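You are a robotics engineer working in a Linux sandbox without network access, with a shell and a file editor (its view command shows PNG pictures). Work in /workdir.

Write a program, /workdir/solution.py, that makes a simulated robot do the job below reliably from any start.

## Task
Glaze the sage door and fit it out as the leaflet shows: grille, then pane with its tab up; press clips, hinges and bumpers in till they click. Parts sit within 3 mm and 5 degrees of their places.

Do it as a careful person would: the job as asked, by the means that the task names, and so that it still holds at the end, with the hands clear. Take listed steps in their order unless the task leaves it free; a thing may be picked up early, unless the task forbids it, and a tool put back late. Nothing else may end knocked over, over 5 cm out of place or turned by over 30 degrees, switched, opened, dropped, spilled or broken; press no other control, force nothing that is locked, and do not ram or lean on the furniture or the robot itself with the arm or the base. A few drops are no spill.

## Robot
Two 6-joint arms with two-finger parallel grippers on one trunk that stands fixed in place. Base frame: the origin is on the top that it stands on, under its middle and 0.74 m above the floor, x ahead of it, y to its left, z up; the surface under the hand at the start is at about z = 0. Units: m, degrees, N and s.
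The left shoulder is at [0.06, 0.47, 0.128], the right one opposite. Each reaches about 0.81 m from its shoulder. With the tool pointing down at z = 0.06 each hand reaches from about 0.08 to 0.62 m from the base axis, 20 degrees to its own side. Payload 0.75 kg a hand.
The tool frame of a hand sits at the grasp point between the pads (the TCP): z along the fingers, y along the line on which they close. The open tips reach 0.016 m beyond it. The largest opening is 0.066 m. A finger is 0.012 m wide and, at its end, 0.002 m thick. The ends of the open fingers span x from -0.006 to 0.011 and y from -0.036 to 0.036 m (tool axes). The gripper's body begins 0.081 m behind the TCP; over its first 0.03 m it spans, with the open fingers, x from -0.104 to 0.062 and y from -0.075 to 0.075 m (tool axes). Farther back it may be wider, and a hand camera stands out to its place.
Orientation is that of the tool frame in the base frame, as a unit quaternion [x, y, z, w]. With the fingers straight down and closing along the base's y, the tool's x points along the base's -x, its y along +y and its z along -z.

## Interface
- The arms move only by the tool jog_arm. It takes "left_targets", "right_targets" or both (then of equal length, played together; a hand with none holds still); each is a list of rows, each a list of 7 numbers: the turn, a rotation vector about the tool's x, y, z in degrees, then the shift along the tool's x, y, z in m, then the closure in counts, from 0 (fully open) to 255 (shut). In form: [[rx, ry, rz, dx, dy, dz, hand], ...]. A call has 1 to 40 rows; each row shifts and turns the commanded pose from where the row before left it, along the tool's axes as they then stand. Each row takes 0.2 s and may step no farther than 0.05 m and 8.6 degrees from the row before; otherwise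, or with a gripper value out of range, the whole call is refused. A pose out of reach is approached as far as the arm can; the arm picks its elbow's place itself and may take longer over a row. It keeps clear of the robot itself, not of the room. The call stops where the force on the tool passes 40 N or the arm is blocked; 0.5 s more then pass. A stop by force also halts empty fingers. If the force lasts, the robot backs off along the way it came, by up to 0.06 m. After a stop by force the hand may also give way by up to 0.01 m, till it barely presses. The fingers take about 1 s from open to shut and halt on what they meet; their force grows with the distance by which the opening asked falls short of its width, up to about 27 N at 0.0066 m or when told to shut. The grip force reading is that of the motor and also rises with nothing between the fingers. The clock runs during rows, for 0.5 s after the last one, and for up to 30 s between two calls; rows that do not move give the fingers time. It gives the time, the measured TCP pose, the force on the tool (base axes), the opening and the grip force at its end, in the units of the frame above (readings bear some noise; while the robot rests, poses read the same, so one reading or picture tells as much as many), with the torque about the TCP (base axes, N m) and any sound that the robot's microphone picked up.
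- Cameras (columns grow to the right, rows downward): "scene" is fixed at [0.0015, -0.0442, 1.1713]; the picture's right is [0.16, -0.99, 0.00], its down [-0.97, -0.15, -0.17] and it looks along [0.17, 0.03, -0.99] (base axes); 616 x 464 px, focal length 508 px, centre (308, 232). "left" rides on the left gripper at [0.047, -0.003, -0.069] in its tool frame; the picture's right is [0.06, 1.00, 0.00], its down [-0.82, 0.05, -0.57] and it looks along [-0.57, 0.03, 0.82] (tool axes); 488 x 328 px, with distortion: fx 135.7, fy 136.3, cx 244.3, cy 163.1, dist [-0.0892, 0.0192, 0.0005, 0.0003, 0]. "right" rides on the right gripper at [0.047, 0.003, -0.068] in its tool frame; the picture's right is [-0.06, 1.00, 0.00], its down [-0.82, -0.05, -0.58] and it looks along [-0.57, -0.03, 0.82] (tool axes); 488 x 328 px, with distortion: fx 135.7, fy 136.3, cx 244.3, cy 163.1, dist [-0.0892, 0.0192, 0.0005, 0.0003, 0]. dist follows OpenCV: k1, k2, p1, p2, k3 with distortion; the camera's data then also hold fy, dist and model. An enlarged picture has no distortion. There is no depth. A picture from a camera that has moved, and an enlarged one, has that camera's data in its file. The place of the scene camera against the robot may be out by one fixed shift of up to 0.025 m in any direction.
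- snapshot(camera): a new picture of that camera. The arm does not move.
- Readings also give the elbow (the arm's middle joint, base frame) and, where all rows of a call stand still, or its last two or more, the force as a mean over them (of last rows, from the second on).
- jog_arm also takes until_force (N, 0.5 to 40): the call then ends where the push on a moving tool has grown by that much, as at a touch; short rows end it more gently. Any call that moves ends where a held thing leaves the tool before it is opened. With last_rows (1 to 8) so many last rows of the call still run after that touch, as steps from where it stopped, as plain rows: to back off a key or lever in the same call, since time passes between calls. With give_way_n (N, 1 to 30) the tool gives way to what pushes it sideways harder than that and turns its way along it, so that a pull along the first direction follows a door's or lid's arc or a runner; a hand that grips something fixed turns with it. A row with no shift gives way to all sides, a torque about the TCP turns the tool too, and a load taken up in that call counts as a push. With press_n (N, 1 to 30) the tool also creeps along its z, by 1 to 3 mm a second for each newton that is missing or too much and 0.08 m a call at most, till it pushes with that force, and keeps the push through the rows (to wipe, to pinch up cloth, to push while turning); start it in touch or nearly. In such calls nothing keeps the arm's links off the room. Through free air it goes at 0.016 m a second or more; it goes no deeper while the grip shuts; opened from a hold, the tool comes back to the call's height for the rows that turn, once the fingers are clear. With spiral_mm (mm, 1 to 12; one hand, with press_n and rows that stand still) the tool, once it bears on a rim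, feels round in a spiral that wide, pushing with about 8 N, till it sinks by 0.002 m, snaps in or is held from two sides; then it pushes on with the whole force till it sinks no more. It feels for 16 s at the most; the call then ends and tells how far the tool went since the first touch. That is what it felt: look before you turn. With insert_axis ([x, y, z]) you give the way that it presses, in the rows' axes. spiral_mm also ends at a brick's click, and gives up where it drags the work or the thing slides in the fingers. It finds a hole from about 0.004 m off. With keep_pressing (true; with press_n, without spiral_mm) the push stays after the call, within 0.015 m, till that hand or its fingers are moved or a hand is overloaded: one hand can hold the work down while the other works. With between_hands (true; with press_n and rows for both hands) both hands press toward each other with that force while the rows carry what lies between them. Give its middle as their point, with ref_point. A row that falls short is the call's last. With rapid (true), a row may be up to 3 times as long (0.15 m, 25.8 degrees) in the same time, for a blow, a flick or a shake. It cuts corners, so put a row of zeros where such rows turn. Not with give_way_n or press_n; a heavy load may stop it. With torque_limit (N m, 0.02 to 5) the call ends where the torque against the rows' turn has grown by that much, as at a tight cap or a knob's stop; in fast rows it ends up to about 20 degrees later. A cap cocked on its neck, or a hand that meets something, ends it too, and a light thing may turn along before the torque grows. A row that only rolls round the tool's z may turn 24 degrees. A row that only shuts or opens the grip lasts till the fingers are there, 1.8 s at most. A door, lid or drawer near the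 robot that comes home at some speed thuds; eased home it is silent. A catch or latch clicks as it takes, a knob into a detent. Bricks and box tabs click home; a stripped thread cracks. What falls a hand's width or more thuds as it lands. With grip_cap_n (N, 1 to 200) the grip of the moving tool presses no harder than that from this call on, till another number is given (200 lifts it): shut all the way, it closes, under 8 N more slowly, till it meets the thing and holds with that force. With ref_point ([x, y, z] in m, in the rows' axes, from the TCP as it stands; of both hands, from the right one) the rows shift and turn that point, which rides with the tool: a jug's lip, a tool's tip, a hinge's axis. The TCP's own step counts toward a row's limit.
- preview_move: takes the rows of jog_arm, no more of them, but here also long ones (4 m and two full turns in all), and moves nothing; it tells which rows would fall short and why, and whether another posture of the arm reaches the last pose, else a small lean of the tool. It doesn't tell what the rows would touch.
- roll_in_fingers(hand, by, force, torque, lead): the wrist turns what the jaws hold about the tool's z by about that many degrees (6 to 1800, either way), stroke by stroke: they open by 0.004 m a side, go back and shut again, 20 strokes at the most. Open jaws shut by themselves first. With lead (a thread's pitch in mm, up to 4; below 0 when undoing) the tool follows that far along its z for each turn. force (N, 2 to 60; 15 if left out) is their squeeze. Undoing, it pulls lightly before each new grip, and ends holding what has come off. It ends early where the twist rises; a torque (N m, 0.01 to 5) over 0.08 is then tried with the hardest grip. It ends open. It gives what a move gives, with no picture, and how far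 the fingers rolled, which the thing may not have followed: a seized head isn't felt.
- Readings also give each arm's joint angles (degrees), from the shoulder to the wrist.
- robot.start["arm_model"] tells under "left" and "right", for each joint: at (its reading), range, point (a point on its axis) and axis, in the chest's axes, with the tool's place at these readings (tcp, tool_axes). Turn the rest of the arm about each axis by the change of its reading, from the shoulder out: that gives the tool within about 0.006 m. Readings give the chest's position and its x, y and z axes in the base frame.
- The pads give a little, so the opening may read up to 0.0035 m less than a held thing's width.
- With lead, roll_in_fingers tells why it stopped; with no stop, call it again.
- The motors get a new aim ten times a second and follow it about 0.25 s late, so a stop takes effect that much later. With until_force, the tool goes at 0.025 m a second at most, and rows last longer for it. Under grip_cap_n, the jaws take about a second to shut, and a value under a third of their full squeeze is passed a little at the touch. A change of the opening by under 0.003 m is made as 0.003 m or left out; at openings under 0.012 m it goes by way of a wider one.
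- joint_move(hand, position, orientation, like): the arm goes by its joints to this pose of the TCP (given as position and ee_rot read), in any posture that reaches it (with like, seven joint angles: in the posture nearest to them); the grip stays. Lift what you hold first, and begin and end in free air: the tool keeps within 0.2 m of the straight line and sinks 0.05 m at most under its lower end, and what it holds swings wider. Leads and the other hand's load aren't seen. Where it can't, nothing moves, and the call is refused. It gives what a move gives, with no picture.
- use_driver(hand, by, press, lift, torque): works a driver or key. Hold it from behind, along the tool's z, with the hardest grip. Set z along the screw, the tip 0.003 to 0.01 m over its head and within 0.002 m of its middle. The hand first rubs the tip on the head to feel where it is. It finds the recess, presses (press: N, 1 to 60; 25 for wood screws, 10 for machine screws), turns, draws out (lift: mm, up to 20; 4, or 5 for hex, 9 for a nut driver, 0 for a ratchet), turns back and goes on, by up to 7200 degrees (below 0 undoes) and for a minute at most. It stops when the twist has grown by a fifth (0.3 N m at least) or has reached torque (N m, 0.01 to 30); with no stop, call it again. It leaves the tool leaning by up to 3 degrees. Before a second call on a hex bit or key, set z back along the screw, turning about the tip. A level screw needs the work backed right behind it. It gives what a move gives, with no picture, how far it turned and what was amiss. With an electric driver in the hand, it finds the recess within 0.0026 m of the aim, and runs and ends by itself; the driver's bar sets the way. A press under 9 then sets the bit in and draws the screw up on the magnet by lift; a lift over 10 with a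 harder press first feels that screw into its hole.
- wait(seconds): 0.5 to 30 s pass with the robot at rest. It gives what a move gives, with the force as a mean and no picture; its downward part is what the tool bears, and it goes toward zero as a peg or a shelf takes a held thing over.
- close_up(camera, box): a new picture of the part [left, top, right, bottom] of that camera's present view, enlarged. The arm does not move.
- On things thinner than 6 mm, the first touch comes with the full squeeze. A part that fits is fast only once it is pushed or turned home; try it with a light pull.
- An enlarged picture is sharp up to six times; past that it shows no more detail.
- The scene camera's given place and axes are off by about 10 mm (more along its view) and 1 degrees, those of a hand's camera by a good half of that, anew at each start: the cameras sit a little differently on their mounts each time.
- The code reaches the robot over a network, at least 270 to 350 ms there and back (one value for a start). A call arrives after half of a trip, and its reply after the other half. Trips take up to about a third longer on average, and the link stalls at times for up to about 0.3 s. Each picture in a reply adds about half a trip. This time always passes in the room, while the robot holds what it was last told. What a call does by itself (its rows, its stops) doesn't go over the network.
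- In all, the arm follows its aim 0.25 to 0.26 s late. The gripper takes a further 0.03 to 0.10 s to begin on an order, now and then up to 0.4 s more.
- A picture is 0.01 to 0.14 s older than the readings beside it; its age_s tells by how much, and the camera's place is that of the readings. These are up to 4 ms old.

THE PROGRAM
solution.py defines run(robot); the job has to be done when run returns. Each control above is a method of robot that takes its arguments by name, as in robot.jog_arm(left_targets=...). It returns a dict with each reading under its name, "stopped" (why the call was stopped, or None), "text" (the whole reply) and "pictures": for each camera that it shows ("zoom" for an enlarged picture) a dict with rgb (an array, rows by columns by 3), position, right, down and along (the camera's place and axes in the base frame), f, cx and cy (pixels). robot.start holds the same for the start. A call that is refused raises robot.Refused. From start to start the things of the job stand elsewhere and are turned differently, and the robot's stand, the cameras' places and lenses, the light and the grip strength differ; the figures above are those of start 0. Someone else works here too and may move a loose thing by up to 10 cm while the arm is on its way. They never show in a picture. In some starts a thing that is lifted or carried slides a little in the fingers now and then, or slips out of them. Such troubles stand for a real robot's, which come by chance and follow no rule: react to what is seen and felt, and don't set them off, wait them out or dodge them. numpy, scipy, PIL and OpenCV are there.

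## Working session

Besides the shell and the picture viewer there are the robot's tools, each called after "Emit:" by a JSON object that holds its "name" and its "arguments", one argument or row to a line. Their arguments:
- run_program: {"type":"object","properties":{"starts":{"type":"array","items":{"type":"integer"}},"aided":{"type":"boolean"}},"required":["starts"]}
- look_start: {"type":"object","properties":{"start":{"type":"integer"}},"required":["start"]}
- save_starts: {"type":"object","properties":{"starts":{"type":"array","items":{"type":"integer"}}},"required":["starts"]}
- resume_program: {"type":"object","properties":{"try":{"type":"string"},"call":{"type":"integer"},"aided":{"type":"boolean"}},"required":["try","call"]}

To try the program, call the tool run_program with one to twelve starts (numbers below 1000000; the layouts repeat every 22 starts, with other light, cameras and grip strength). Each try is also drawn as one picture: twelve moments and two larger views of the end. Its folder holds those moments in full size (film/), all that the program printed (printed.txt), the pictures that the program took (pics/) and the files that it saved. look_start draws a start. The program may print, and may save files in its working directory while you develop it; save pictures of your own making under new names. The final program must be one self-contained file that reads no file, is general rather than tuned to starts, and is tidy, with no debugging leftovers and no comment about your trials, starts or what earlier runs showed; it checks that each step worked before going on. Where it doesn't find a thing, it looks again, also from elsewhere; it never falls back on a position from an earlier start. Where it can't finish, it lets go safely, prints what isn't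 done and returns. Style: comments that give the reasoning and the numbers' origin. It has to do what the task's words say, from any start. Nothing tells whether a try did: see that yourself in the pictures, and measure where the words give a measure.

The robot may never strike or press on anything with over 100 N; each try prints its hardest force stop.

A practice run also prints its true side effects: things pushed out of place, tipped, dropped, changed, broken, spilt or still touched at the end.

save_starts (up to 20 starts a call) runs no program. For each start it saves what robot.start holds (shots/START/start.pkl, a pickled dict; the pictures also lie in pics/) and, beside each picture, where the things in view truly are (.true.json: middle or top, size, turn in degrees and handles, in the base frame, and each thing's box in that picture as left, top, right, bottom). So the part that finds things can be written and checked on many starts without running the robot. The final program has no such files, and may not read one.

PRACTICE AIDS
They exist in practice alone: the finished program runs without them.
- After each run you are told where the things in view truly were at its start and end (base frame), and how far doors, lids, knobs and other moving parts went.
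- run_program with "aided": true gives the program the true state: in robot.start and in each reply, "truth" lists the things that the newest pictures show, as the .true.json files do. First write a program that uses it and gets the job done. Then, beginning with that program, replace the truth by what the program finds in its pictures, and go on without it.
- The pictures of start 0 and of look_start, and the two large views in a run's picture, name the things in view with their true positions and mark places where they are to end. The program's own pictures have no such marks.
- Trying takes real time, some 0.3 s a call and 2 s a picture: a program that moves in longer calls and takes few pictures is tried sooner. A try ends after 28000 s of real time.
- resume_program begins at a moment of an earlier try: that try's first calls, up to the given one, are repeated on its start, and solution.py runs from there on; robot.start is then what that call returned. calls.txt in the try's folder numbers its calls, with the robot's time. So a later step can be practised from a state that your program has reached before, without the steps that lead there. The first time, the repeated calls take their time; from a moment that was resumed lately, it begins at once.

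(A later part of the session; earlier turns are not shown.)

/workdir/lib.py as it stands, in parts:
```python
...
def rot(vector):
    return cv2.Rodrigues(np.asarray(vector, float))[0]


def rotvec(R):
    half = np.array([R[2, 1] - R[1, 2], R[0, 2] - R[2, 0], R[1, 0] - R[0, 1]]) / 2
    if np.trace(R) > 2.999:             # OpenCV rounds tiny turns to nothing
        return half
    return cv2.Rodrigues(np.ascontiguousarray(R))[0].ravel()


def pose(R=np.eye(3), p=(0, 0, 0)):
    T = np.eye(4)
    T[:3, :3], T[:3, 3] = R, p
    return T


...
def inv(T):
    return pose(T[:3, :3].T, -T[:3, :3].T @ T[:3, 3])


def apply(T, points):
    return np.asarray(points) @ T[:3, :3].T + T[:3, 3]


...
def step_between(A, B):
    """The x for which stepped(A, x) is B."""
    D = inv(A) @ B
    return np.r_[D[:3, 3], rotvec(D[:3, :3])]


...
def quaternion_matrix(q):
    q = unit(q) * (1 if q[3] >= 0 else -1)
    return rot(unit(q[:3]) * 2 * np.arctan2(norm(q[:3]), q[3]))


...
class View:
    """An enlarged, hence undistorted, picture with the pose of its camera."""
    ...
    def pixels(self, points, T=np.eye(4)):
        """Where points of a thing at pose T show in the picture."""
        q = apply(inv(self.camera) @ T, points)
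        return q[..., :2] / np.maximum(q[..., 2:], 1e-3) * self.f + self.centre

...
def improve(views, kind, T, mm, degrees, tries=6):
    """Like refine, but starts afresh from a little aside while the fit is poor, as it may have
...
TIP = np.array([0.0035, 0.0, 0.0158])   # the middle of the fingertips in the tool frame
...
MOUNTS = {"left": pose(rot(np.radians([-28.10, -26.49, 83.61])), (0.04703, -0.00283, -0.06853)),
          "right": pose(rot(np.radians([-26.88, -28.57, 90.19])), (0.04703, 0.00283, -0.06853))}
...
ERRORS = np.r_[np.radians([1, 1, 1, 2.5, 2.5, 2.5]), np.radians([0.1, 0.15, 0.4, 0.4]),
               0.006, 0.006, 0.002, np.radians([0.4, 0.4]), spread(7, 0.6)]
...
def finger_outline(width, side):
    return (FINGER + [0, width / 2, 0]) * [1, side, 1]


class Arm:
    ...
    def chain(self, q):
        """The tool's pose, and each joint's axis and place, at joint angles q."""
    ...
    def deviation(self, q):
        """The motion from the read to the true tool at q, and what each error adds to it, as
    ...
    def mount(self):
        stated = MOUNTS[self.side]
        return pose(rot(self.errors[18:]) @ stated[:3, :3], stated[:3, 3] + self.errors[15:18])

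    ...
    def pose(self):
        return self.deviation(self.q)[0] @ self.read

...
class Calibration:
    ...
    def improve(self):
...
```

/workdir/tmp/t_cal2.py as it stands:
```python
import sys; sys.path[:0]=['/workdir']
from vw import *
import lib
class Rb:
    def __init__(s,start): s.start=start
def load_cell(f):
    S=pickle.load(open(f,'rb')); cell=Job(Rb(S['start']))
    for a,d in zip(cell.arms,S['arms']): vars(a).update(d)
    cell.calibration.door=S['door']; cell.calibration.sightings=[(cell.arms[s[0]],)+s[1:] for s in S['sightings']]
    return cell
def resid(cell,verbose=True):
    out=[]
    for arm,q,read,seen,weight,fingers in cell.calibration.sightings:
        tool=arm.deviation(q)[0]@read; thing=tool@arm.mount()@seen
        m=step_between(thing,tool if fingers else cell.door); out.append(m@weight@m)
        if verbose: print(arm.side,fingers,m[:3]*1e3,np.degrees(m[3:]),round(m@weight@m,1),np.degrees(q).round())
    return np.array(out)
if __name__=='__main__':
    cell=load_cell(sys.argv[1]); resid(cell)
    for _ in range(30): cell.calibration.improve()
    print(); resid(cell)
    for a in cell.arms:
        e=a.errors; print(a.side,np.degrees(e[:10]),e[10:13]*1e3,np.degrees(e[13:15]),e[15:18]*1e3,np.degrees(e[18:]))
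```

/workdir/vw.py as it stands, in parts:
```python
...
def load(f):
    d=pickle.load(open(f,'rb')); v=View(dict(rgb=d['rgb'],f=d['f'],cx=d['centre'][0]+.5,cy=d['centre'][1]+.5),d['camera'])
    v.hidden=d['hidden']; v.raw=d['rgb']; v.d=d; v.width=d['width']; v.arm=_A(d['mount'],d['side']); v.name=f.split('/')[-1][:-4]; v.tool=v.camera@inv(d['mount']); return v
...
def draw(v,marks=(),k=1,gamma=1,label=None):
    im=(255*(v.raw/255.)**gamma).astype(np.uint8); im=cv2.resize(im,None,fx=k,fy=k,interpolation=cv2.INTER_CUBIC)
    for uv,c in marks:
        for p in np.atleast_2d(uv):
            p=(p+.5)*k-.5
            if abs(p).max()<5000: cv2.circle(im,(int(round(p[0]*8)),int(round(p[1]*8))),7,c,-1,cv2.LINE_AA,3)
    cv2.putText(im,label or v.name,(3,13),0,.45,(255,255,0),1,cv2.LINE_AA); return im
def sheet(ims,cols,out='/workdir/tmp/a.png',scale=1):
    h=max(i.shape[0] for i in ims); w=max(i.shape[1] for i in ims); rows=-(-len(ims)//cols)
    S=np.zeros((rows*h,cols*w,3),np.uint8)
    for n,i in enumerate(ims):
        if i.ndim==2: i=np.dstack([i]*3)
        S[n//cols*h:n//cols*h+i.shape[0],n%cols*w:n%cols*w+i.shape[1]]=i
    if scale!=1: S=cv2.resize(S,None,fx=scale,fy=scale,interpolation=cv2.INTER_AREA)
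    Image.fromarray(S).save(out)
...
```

```bash
cd /workdir; cat > tmp/t_cal3.py <<'E'
import sys; sys.path[:0]=['/workdir','/workdir/tmp']
from t_cal2 import *
from scipy.optimize import least_squares
cell=load_cell(sys.argv[1]); arm=cell.right
S=[s for s in cell.calibration.sightings if s[0] is arm and not s[-1]]
door=cell.door
def res(x,mode):
    arm.errors=x[:21]; ex=x[21:]; out=[x[:21]/ERRORS/(3 if mode=='loose' else 1),ex/10]
    for a,q,read,seen,w,f in S:
        seen=seen.copy()
        if mode=='scale': seen[:3,3]*=1+ex[0]
        if mode=='focal': seen[2,3]*=1+ex[0]
        if mode=='sag2': pass
        tool=arm.deviation(q)[0]@read
        if mode=='gain':
            tool=arm.deviation(q)[0]@arm.chain(q+ex[:6]*(q-arm.zero)*.1)[0]@inv(arm.chain(q)[0])@read
        thing=tool@arm.mount()@seen
        m=step_between(thing,door); out.append(np.linalg.cholesky(w).T@m)
    return np.concatenate(out)
x0=np.r_[arm.errors,np.zeros(6)]
for mode in ('plain','loose','scale','focal','gain'):
    r=least_squares(res,x0,args=(mode,)); e=r.x
    print(mode,round(2*r.cost,1),(r.fun[27:].reshape(-1,6)**2).sum(1).round(1)); print('   ',np.degrees(e[:10]),e[10:13]*1e3,np.degrees(e[13:15]),e[15:18]*1e3,np.degrees(e[18:21]),e[21:]*100)
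E
python3 tmp/t_cal3.py runs/031_start58/state55.pkl; grep -h "close_up" runs/031_start58/mycalls.txt | sed -n 17,26p; sed -n 35,53p runs/031_start58/mycalls.txt | cut -c1-130
```

```text
plain 19.0 [0.9 2.2 1.2 0.7 1.1 0.5 0.6 0.8 0.9]
    [-0.26 -0.37 -0.31  0.79 -0.26 -3.08 -0.01  0.05  0.22 -0.07] [ 2.12  1.05 -1.11] [0.2  0.61] [-12.89   0.3    1.14] [ 0.62 -0.12 -0.21] [0. 0. 0. 0. 0. 0.]
loose 8.5 [1.  1.5 1.  0.5 0.8 0.4 0.2 0.8 0.6]
    [-0.31 -0.92 -0.51  0.71 -0.17 -2.99  0.01  0.15  0.37 -0.16] [ 1.98  2.2  -2.51] [0.08 0.79] [-12.92   0.31   0.98] [ 0.64 -0.1  -0.36] [0. 0. 0. 0. 0. 0.]
scale 19.0 [0.9 2.2 1.2 0.7 1.1 0.5 0.6 0.8 0.9]
    [-0.26 -0.37 -0.31  0.79 -0.26 -3.08 -0.01  0.05  0.22 -0.07] [ 2.12  1.05 -1.11] [0.2  0.61] [-12.89   0.3    1.15] [ 0.62 -0.12 -0.21] [-0.  0.  0.  0.  0.  0.]
focal 18.9 [0.8 2.2 1.3 0.7 1.1 0.5 0.7 0.7 0.9]
    [-0.26 -0.37 -0.3   0.78 -0.26 -3.07 -0.01  0.04  0.22 -0.08] [ 2.15  1.04 -1.12] [0.2  0.61] [-12.81   0.31   1.03] [ 0.62 -0.12 -0.22] [0.06 0.   0.   0.   0.   0.  ]
gain 18.7 [0.8 2.2 1.1 0.7 0.9 0.6 0.5 0.8 1. ]
    [-0.29 -0.38 -0.29  0.77 -0.25 -3.08 -0.    0.04  0.12 -0.13] [ 2.16  1.2  -1.19] [0.24 0.6 ] [-12.87   0.3    1.27] [ 0.62 -0.12 -0.21] [ 0.66 -0.33 -0.35 -1.62 -0.9  -0.01]
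37 close_up {'camera': 'right', 'box': [94, 0, 394, 200]} 
39 close_up {'camera': 'right', 'box': [94, 0, 394, 200]} 
41 close_up {'camera': 'right', 'box': [94, 0, 394, 200]} 
43 close_up {'camera': 'right', 'box': [94, 0, 394, 200]} 
45 close_up {'camera': 'right', 'box': [94, 0, 394, 200]} 
47 close_up {'camera': 'right', 'box': [94, 0, 394, 200]} 
49 close_up {'camera': 'right', 'box': [94, 0, 394, 200]} 
51 close_up {'camera': 'right', 'box': [94, 0, 394, 200]} 
53 close_up {'camera': 'right', 'box': [94, 0, 394, 200]} 
55 close_up {'camera': 'right', 'box': [54, 0, 434, 255]} 
35 jog_arm {'left_targets': 25} t=69.4 p=[0.3317, 0.4515, 0.2348] F=[0.2, 0.1, -0.9] w=0.0655 g=0.1 stop=None {"left joints allow 
36 jog_arm {'right_targets': 21} t=74.5 p=[0.3555, -0.0039, 0.2121] F=[-2.5, -4.4, -2.2] w=0.0656 g=0.0 stop=None {"right joints a
37 close_up {'camera': 'right', 'box': [94, 0, 394, 200]} 
38 jog_arm {'right_targets': 8} t=77.7 p=[0.3328, -0.0179, 0.1743] F=[-1.5, -2.7, -2.3] w=0.0656 g=0.0 stop=None {"right joints al
39 close_up {'camera': 'right', 'box': [94, 0, 394, 200]} 
40 jog_arm {'right_targets': 10} t=81.1 p=[0.3556, -0.033, 0.1601] F=[4.3, 7.0, 2.5] w=0.0656 g=0.1 stop=None {"right joints allow
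41 close_up {'camera': 'right', 'box': [94, 0, 394, 200]} 
42 jog_arm {'right_targets': 20} t=86.5 p=[0.2995, -0.0774, 0.1554] F=[-1.3, -0.9, -1.1] w=0.0656 g=0.2 stop=None {"right joints a
43 close_up {'camera': 'right', 'box': [94, 0, 394, 200]} 
44 jog_arm {'right_targets': 11} t=90.2 p=[0.3028, -0.0574, 0.1581] F=[1.5, 1.8, 1.0] w=0.0656 g=0.1 stop=None {"right joints allo
45 close_up {'camera': 'right', 'box': [94, 0, 394, 200]} 
46 jog_arm {'right_targets': 24} t=96.5 p=[0.2938, 0.016, 0.1452] F=[1.2, 2.4, -0.1] w=0.0656 g=0.0 stop=None {"right joints allow
47 close_up {'camera': 'right', 'box': [94, 0, 394, 200]} 
48 jog_arm {'right_targets': 17} t=101.3 p=[0.432, -0.0864, 0.1431] F=[-6.4, -4.9, -2.4] w=0.0656 g=0.0 stop=None {"right joints a
49 close_up {'camera': 'right', 'box': [94, 0, 394, 200]} 
50 jog_arm {'right_targets': 16} t=106.1 p=[0.2411, -0.1018, 0.1368] F=[-0.7, -1.1, -2.3] w=0.0656 g=0.0 stop=None {"right joints 
51 close_up {'camera': 'right', 'box': [94, 0, 394, 200]} 
52 jog_arm {'right_targets': 20} t=111.7 p=[0.3765, -0.0433, 0.1436] F=[0.1, -0.4, 0.6] w=0.0656 g=0.1 stop=None {"right joints al
53 close_up {'camera': 'right', 'box': [94, 0, 394, 200]} 
```

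```bash
cd /workdir; cat > tmp/t_cal4.py <<'E'
import sys; sys.path[:0]=['/workdir','/workdir/tmp']
from t_cal2 import *
files=sorted(glob.glob('data/*/state.pkl'))+['runs/031_start47/state61.pkl']+[f'runs/031_start{s}/state55.pkl' for s in (50,52,58)]
for f in files:
    cell=load_cell(f); al=cell.calibration.sightings
    r0=resid(cell,False); who=[(s[0].side,s[-1]) for s in al]
    cell.calibration.sightings=[s for s in al if not s[-1]]
    for _ in range(8): cell.calibration.improve()
    line=f.split('/')[1][-2:]
    for arm in cell.arms:
        ms=[step_between(arm.mount()@s[3],np.eye(4)) for s in al if s[-1] and s[0] is arm]
        # miss at the fingertip
        tips=[apply(arm.mount()@s[3],TIP)-TIP for s in al if s[-1] and s[0] is arm]
        chi=np.mean([r for r,w in zip(r0,who) if w==(arm.side,False)])
        line+=f' | {arm.side[0]} mount {arm.errors[15:18]*1e3} tip {np.mean([tips[0],tips[-1]],0)*1e3} chi {chi:.1f}'
    print(line)
E
python3 tmp/t_cal4.py | sed 's/  */ /g'
```

```text
22 | l mount [ 1.35 -3.08 0.57] tip [-0.15 -0.24 0.38] chi 1.3 | r mount [ 2. 3.23 -3.69] tip [-0.01 -0.1 0.58] chi 0.6
23 | l mount [ 7.78 -1.28 -6.43] tip [-0.24 -0.03 0.14] chi 0.8 | r mount [-2.08 -1.09 5.97] tip [-0.14 -0.02 0.08] chi 0.9
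24 | l mount [2.15 3.86 1.18] tip [-0.18 -0.15 0.29] chi 0.7 | r mount [ 1.14 3.13 -1.81] tip [-0.04 0.13 0.87] chi 1.3
25 | l mount [-1.95 0.13 1.25] tip [-0.2 -0.22 0.45] chi 1.0 | r mount [-2.26 1.54 6.87] tip [-0.2 -0.18 0.5 ] chi 0.7
26 | l mount [-4.38 -7.17 -6.84] tip [-0.41 -0.13 0.23] chi 1.1 | r mount [ 4.55 -1.79 -6.66] tip [0.03 0.01 0.41] chi 0.6
27 | l mount [-1.02 2.53 1.8 ] tip [-0.07 -0.21 1.16] chi 1.2 | r mount [-8.56 -3.02 13.12] tip [-0.12 -0.02 0.48] chi 0.7
28 | l mount [10.93 -0.67 -4.28] tip [-0.13 -0.15 0.75] chi 1.2 | r mount [-0.46 7.37 -5.09] tip [ 0.04 -0.08 0.64] chi 1.0
29 | l mount [ 4.04 2.06 -0.49] tip [-0.21 -0.17 0.04] chi 0.9 | r mount [-3.65 -1.66 14.38] tip [-0.03 0.03 -0. ] chi 0.7
30 | l mount [-1.19 -4.38 3.72] tip [-0.16 -0.07 1.1 ] chi 2.3 | r mount [ 8. 1.64 -15.64] tip [ 2.2 0.14 -2.68] chi 11.6
31 | l mount [1.65 2.46 1.89] tip [-0.37 -0.13 0.26] chi 0.8 | r mount [ 3.86 2.72 -2.66] tip [-0.18 -0.01 0.51] chi 0.8
32 | l mount [-5.22 -6.22 9.44] tip [-0.28 -0.03 0.84] chi 1.1 | r mount [-1.99 3.24 -3.81] tip [0.03 0.06 0.62] chi 0.5
33 | l mount [ 4.14 0.49 -10.91] tip [-0.1 -0.17 0.55] chi 0.5 | r mount [ 3.2 4.83 -4.57] tip [0.02 0.03 0.58] chi 0.7
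34 | l mount [ 5.8 2.72 -3.05] tip [-0.07 -0.09 0.36] chi 0.7 | r mount [ 2.97 -3.85 -0.15] tip [-0.2 0.06 -0.63] chi 0.8
35 | l mount [-2.73 1.42 4.83] tip [-0.17 0. 0.69] chi 4.9 | r mount [ 2.6 2.66 -4.94] tip [-0.14 0.02 0.82] chi 0.7
36 | l mount [-1.4 0.14 -1.84] tip [-0.17 -0.36 1.27] chi 1.5 | r mount [-3.84 2.95 4.53] tip [ 0.01 -0.05 0.28] chi 0.5
37 | l mount [-2.26 -7.58 6.52] tip [-0.09 0. 0.07] chi 0.5 | r mount [-2.5 -0.24 4.14] tip [-0.03 0.11 0.4 ] chi 0.7
38 | l mount [ 0.5 -3.8 3.18] tip [-0.15 -0.17 0.38] chi 1.4 | r mount [-7.55 -0.8 10.71] tip [-0.04 -0.08 0.4 ] chi 0.9
39 | l mount [ 1.94 -3.26 -5.34] tip [-0.19 -0.23 0.65] chi 1.4 | r mount [-1.34 -2.17 1.46] tip [-0.04 0.21 -0.18] chi 14.8
40 | l mount [-0.56 -2.81 0.27] tip [-0.19 -0.19 0.59] chi 1.0 | r mount [-2.5 3.71 -2.67] tip [-0.01 -0.32 0.14] chi 5.2
41 | l mount [-2.42 -2.02 7.53] tip [-0.08 -0.09 0.45] chi 0.7 | r mount [ 4.15 0.81 -9.2 ] tip [-0.06 -0.15 0.25] chi 0.6
42 | l mount [-0.4 3.88 -1.51] tip [-0.1 -0.17 1.06] chi 0.9 | r mount [ 2.71 3.85 -3.98] tip [-0.08 -0.06 0.56] chi 0.9
43 | l mount [ 0.41 -9.32 1.47] tip [-0.22 -0.11 0.03] chi 0.8 | r mount [5.23 4.46 2.89] tip [ 0.02 -0.03 1.18] chi 2.1
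47 | l mount [ 7.21 -3.14 -4.6 ] tip [-0.26 -0.34 0.25] chi 1.3 | r mount [1.87 0.96 0.32] tip [-0.03 -0.06 0.46] chi 0.5
50 | l mount [-2.35 -4.5 -6.21] tip [-0.15 -0.06 0.53] chi 0.6 | r mount [ 7.43 -2.68 -8.59] tip [0. 0.05 0.27] chi 0.7
52 | l mount [-2.35 -0.98 0.28] tip [-0.36 -0.15 0.86] chi 2.6 | r mount [ 6.11 -0.99 -6.78] tip [-0.22 -0.05 0.02] chi 0.4
58 | l mount [ 2.62 -0.93 2.77] tip [-0.15 -0.27 1.29] chi 1.7 | r mount [-12.89 0.29 1.15] tip [-3.02 -0.15 -0.96] chi 25.2
```

```bash
cd /workdir; cat runs/031_start58/pics/012_zoom.json; echo; ls runs/*start30*/pics | head -20 | tr '\n' ' '; cat > tmp/t_cal5.py <<'E'
import sys,json; sys.path[:0]=['/workdir','/workdir/tmp']
from t_cal2 import *
ims=[]
for st,d in (('runs/031_start58/state55.pkl','runs/031_start58'),('data/30/state.pkl',glob.glob('runs/02[01]_start30')[0])):
    cell=load_cell(st); al=cell.calibration.sightings
    cell.calibration.sightings=[s for s in al if not s[-1]]
    for _ in range(8): cell.calibration.improve()
    arm=cell.right; fs=[s for s in al if s[-1] and s[0] is arm]
    pics=sorted(glob.glob(d+'/pics/*zoom.json'))[:8]
    pics=[p for p in pics if json.load(open(p))['position'][1]<-0.3][:3]; print(pics,len(fs))
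    for p,s,w in zip(pics,fs,(0.034,0.0121,0.0656)):
        j=json.load(open(p)); rgb=np.array(Image.open(p[:-5]+'.png').convert('RGB'))
        v=View(dict(rgb=rgb,f=j['f'],cx=j['cx'],cy=j['cy']),np.eye(4)); v.raw=rgb; v.name=p[-30:]
        e=np.vstack([line(a,b,.001)[:,:3] for side in (-1,1) for c in [finger_outline(w,side)] for a,b in zip(c,c[1:])])
        ims.append(draw(v,[(v.pixels(e,s[3]),(255,0,0)),(v.pixels(e,inv(arm.mount())),(0,255,0))],1,0.6))
sheet(ims,3)
E
python3 tmp/t_cal5.py
```

```text
{"position": [0.2925, -0.4679, 0.3016], "right": [0.0618, 0.998, 0.0061], "down": [0.8172, -0.0541, 0.5738], "along": [0.573, -0.0305, -0.819], "f": 718.0, "cx": 245.8, "cy": 288.8, "age_s": 0.09}
000_left.json 000_left.png 000_right.json 000_right.png 000_scene.json 000_scene.png 003_zoom.json 003_zoom.png 006_zoom.json 006_zoom.png 008_zoom.json 008_zoom.png 012_zoom.json 012_zoom.png 014_zoom.json 014_zoom.png 017_zoom.json 017_zoom.png 020_zoom.json 020_zoom.png ['runs/031_start58/pics/012_zoom.json', 'runs/031_start58/pics/014_zoom.json', 'runs/031_start58/pics/017_zoom.json'] 3
['runs/020_start30/pics/012_zoom.json', 'runs/020_start30/pics/014_zoom.json', 'runs/020_start30/pics/017_zoom.json'] 3
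```

View /workdir/tmp/a.png

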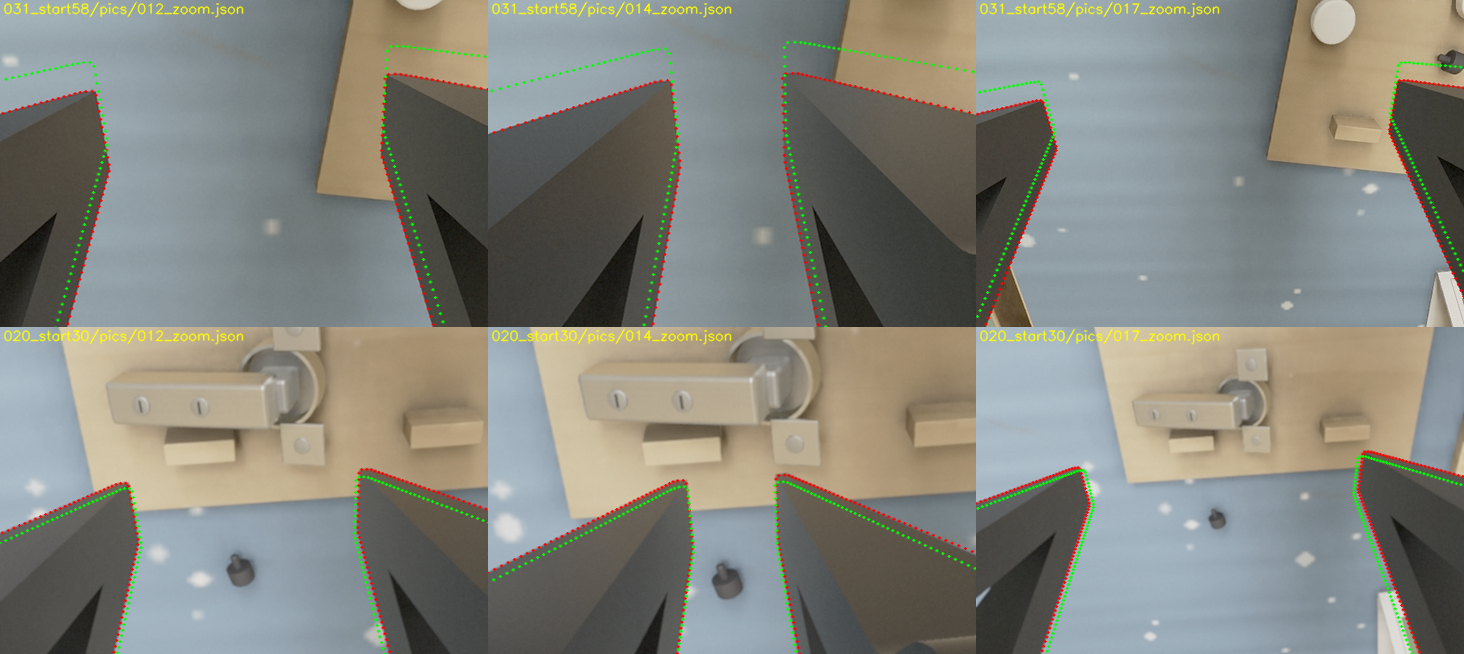

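```bash
cd /workdir; python3 - <<'E'
import sys,json; sys.path[:0]=['/workdir','/workdir/tmp']
from t_cal2 import *
for f in ('runs/031_start58/state55.pkl','data/30/state.pkl','data/22/state.pkl'):
    S=pickle.load(open(f,'rb'))
    for a in S['arms']: print(f,a['side'],(np.array(a['offsets'])*1e3).round(1).tolist()[2:9])
for d in sorted(glob.glob('shots/*'),key=lambda s:int(s.split('/')[1]))+[]:
    st=pickle.load(open(d+'/start.pkl','rb')); o=d
    for side in ('left','right'):
        p=st['pictures'][side]; C=pose(rot(rotvec(np.array([p['right'],p['down'],p['along']]).T)),p['position'])
        R=pose(quaternion_matrix(np.array(st[side+'_ee_rot'])),st[side+'_position'])
        x=step_between(R@MOUNTS[side],C); o+=f' {(inv(R)@C)[:3,3]*1e3-MOUNTS[side][:3,3]*1e3} {np.degrees(x[3:])}'
    print(o)
E
```

```text
runs/031_start58/state55.pkl left [[-0.1, -0.6, -0.3], [0.1, -0.4, 0.1], [-0.2, -0.1, -0.1], [0.2, -0.1, 0.2], [-0.3, -0.6, -0.3], [-0.1, -0.3, -0.1], [0.1, -0.3, -0.2]]
runs/031_start58/state55.pkl right [[-3.4, -1.2, -2.4], [-3.3, -2.1, -2.6], [-2.9, -3.7, -2.4], [-0.5, -4.7, -2.2], [-3.2, 0.3, -2.5], [-0.9, 2.2, -2.4], [-1.4, -2.6, -3.3]]
data/30/state.pkl left [[-0.3, -0.3, -0.1], [0.4, -1.0, -1.6], [0.2, -0.0, -0.3], [0.2, -0.3, 0.7], [-0.2, -0.2, -0.3], [0.0, -0.3, 0.4], [-0.3, -0.2, -0.1]]
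data/30/state.pkl right [[0.8, -0.4, -3.3], [0.7, -0.0, -3.2], [0.0, 1.0, -3.2], [-1.2, 1.7, -2.9], [0.5, -1.4, -2.9], [-0.9, -3.0, -2.9], [0.4, 2.7, -1.6]]
data/22/state.pkl left [[-0.1, -0.5, 0.1], [0.1, -0.3, -0.3], [-0.0, -0.3, -0.3], [-0.1, -0.4, 0.0], [-0.0, -0.4, 0.2], [-0.0, -0.2, 0.2], [-0.2, -0.3, -0.1]]
data/22/state.pkl right [[-0.9, -1.5, 0.0], [-1.1, -1.5, 0.2], [-0.8, -1.3, 0.2], [-0.9, -1.3, 0.0], [-0.8, -1.3, 0.2], [-0.8, -1.0, -0.0], [-1.0, -1.1, -0.1]]
shots/0 [-0.24 -0.19  0.16] [0.16 0.04 0.02] [ 0.29 -0.95  0.08] [0.03 0.05 0.04]
shots/1 [0.1  0.55 0.06] [-0.1  -0.   -0.04] [-1.    0.69 -0.24] [ 0.02 -0.01  0.04]
shots/2 [-0.4  -0.35  0.04] [0.06 0.08 0.01] [ 0.16 -1.48 -0.01] [-0.1   0.15  0.09]
shots/3 [0.52 0.31 0.28] [-0.   -0.02 -0.09] [0.69 1.51 0.06] [-0.03 -0.03 -0.02]
shots/4 [-0.46  0.18  0.06] [ 0.02  0.08 -0.04] [-0.75 -1.08 -0.13] [ 0.05 -0.06  0.05]
shots/5 [0.3  0.11 0.26] [ 0.09  0.04 -0.12] [ 0.03  1.19 -0.34] [ 0.06  0.02 -0.14]
shots/6 [-0.13 -0.3   0.26] [-0.08 -0.04 -0.13] [ 0.29 -1.26 -0.22] [ 0.01 -0.01 -0.04]
shots/7 [ 0.17 -0.2   0.26] [0.08 0.12 0.15] [ 1.25  0.61 -0.22] [-0.02  0.1   0.1 ]
shots/8 [ 0.54 -0.53 -0.12] [ 0.17 -0.    0.07] [ 1.32 -0.11 -0.6 ] [ 0.21 -0.09 -0.02]
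shots/9 [-0.08 -0.12 -0.13] [-0.01 -0.01 -0.02] [ 1.11  0.45 -0.51] [ 0.02 -0.15 -0.02]
shots/10 [0.19 0.07 0.09] [ 0.01 -0.01 -0.05] [ 1.36  0.85 -0.71] [ 0.08  0.04 -0.  ]
shots/11 [ 0.05 -0.03 -0.04] [0.12 0.1  0.04] [ 1.14  0.63 -0.24] [0.12 0.07 0.03]
shots/12 [-0.18  0.02  0.07] [-0.03  0.07 -0.03] [-0.64 -1.42 -0.23] [-0.    0.14  0.05]
shots/13 [ 0.24  0.01 -0.14] [ 0.06  0.01 -0.06] [ 0.43  1.32 -0.25] [ 0.   -0.06 -0.  ]
shots/14 [0.11 0.5  0.07] [-0.03 -0.02 -0.03] [-0.25  1.05 -0.03] [ 0.05 -0.11 -0.04]
shots/15 [-1.68 -0.04  2.14] [0.1  0.08 0.04] [-0.15 -1.28 -0.63] [ 0.1  -0.01  0.1 ]
shots/16 [-0.15  0.07 -0.24] [ 0.05 -0.04 -0.02] [-1.46 -0.18  0.05] [ 0.03 -0.05  0.  ]
shots/17 [ 0.41  0.31 -0.33] [ 0.11  0.03 -0.01] [-0.18  1.35 -0.15] [ 0.05  0.01 -0.04]
shots/18 [0.5  0.12 0.38] [0.15 0.05 0.05] [ 0.44  1.23 -0.15] [ 0.07 -0.06  0.02]
shots/19 [ 0.16  0.11 -0.23] [ 0.21  0.02 -0.  ] [ 0.43  1.21 -0.25] [0.07 0.01 0.01]
shots/20 [ 0.24 -0.23 -0.12] [0.08 0.04 0.05] [ 1.25 -0.31 -0.1 ] [0.15 0.03 0.09]
shots/21 [-0.26 -0.53  0.15] [0.02 0.04 0.07] [ 0.31 -0.87 -0.22] [ 0.08 -0.01  0.12]
```

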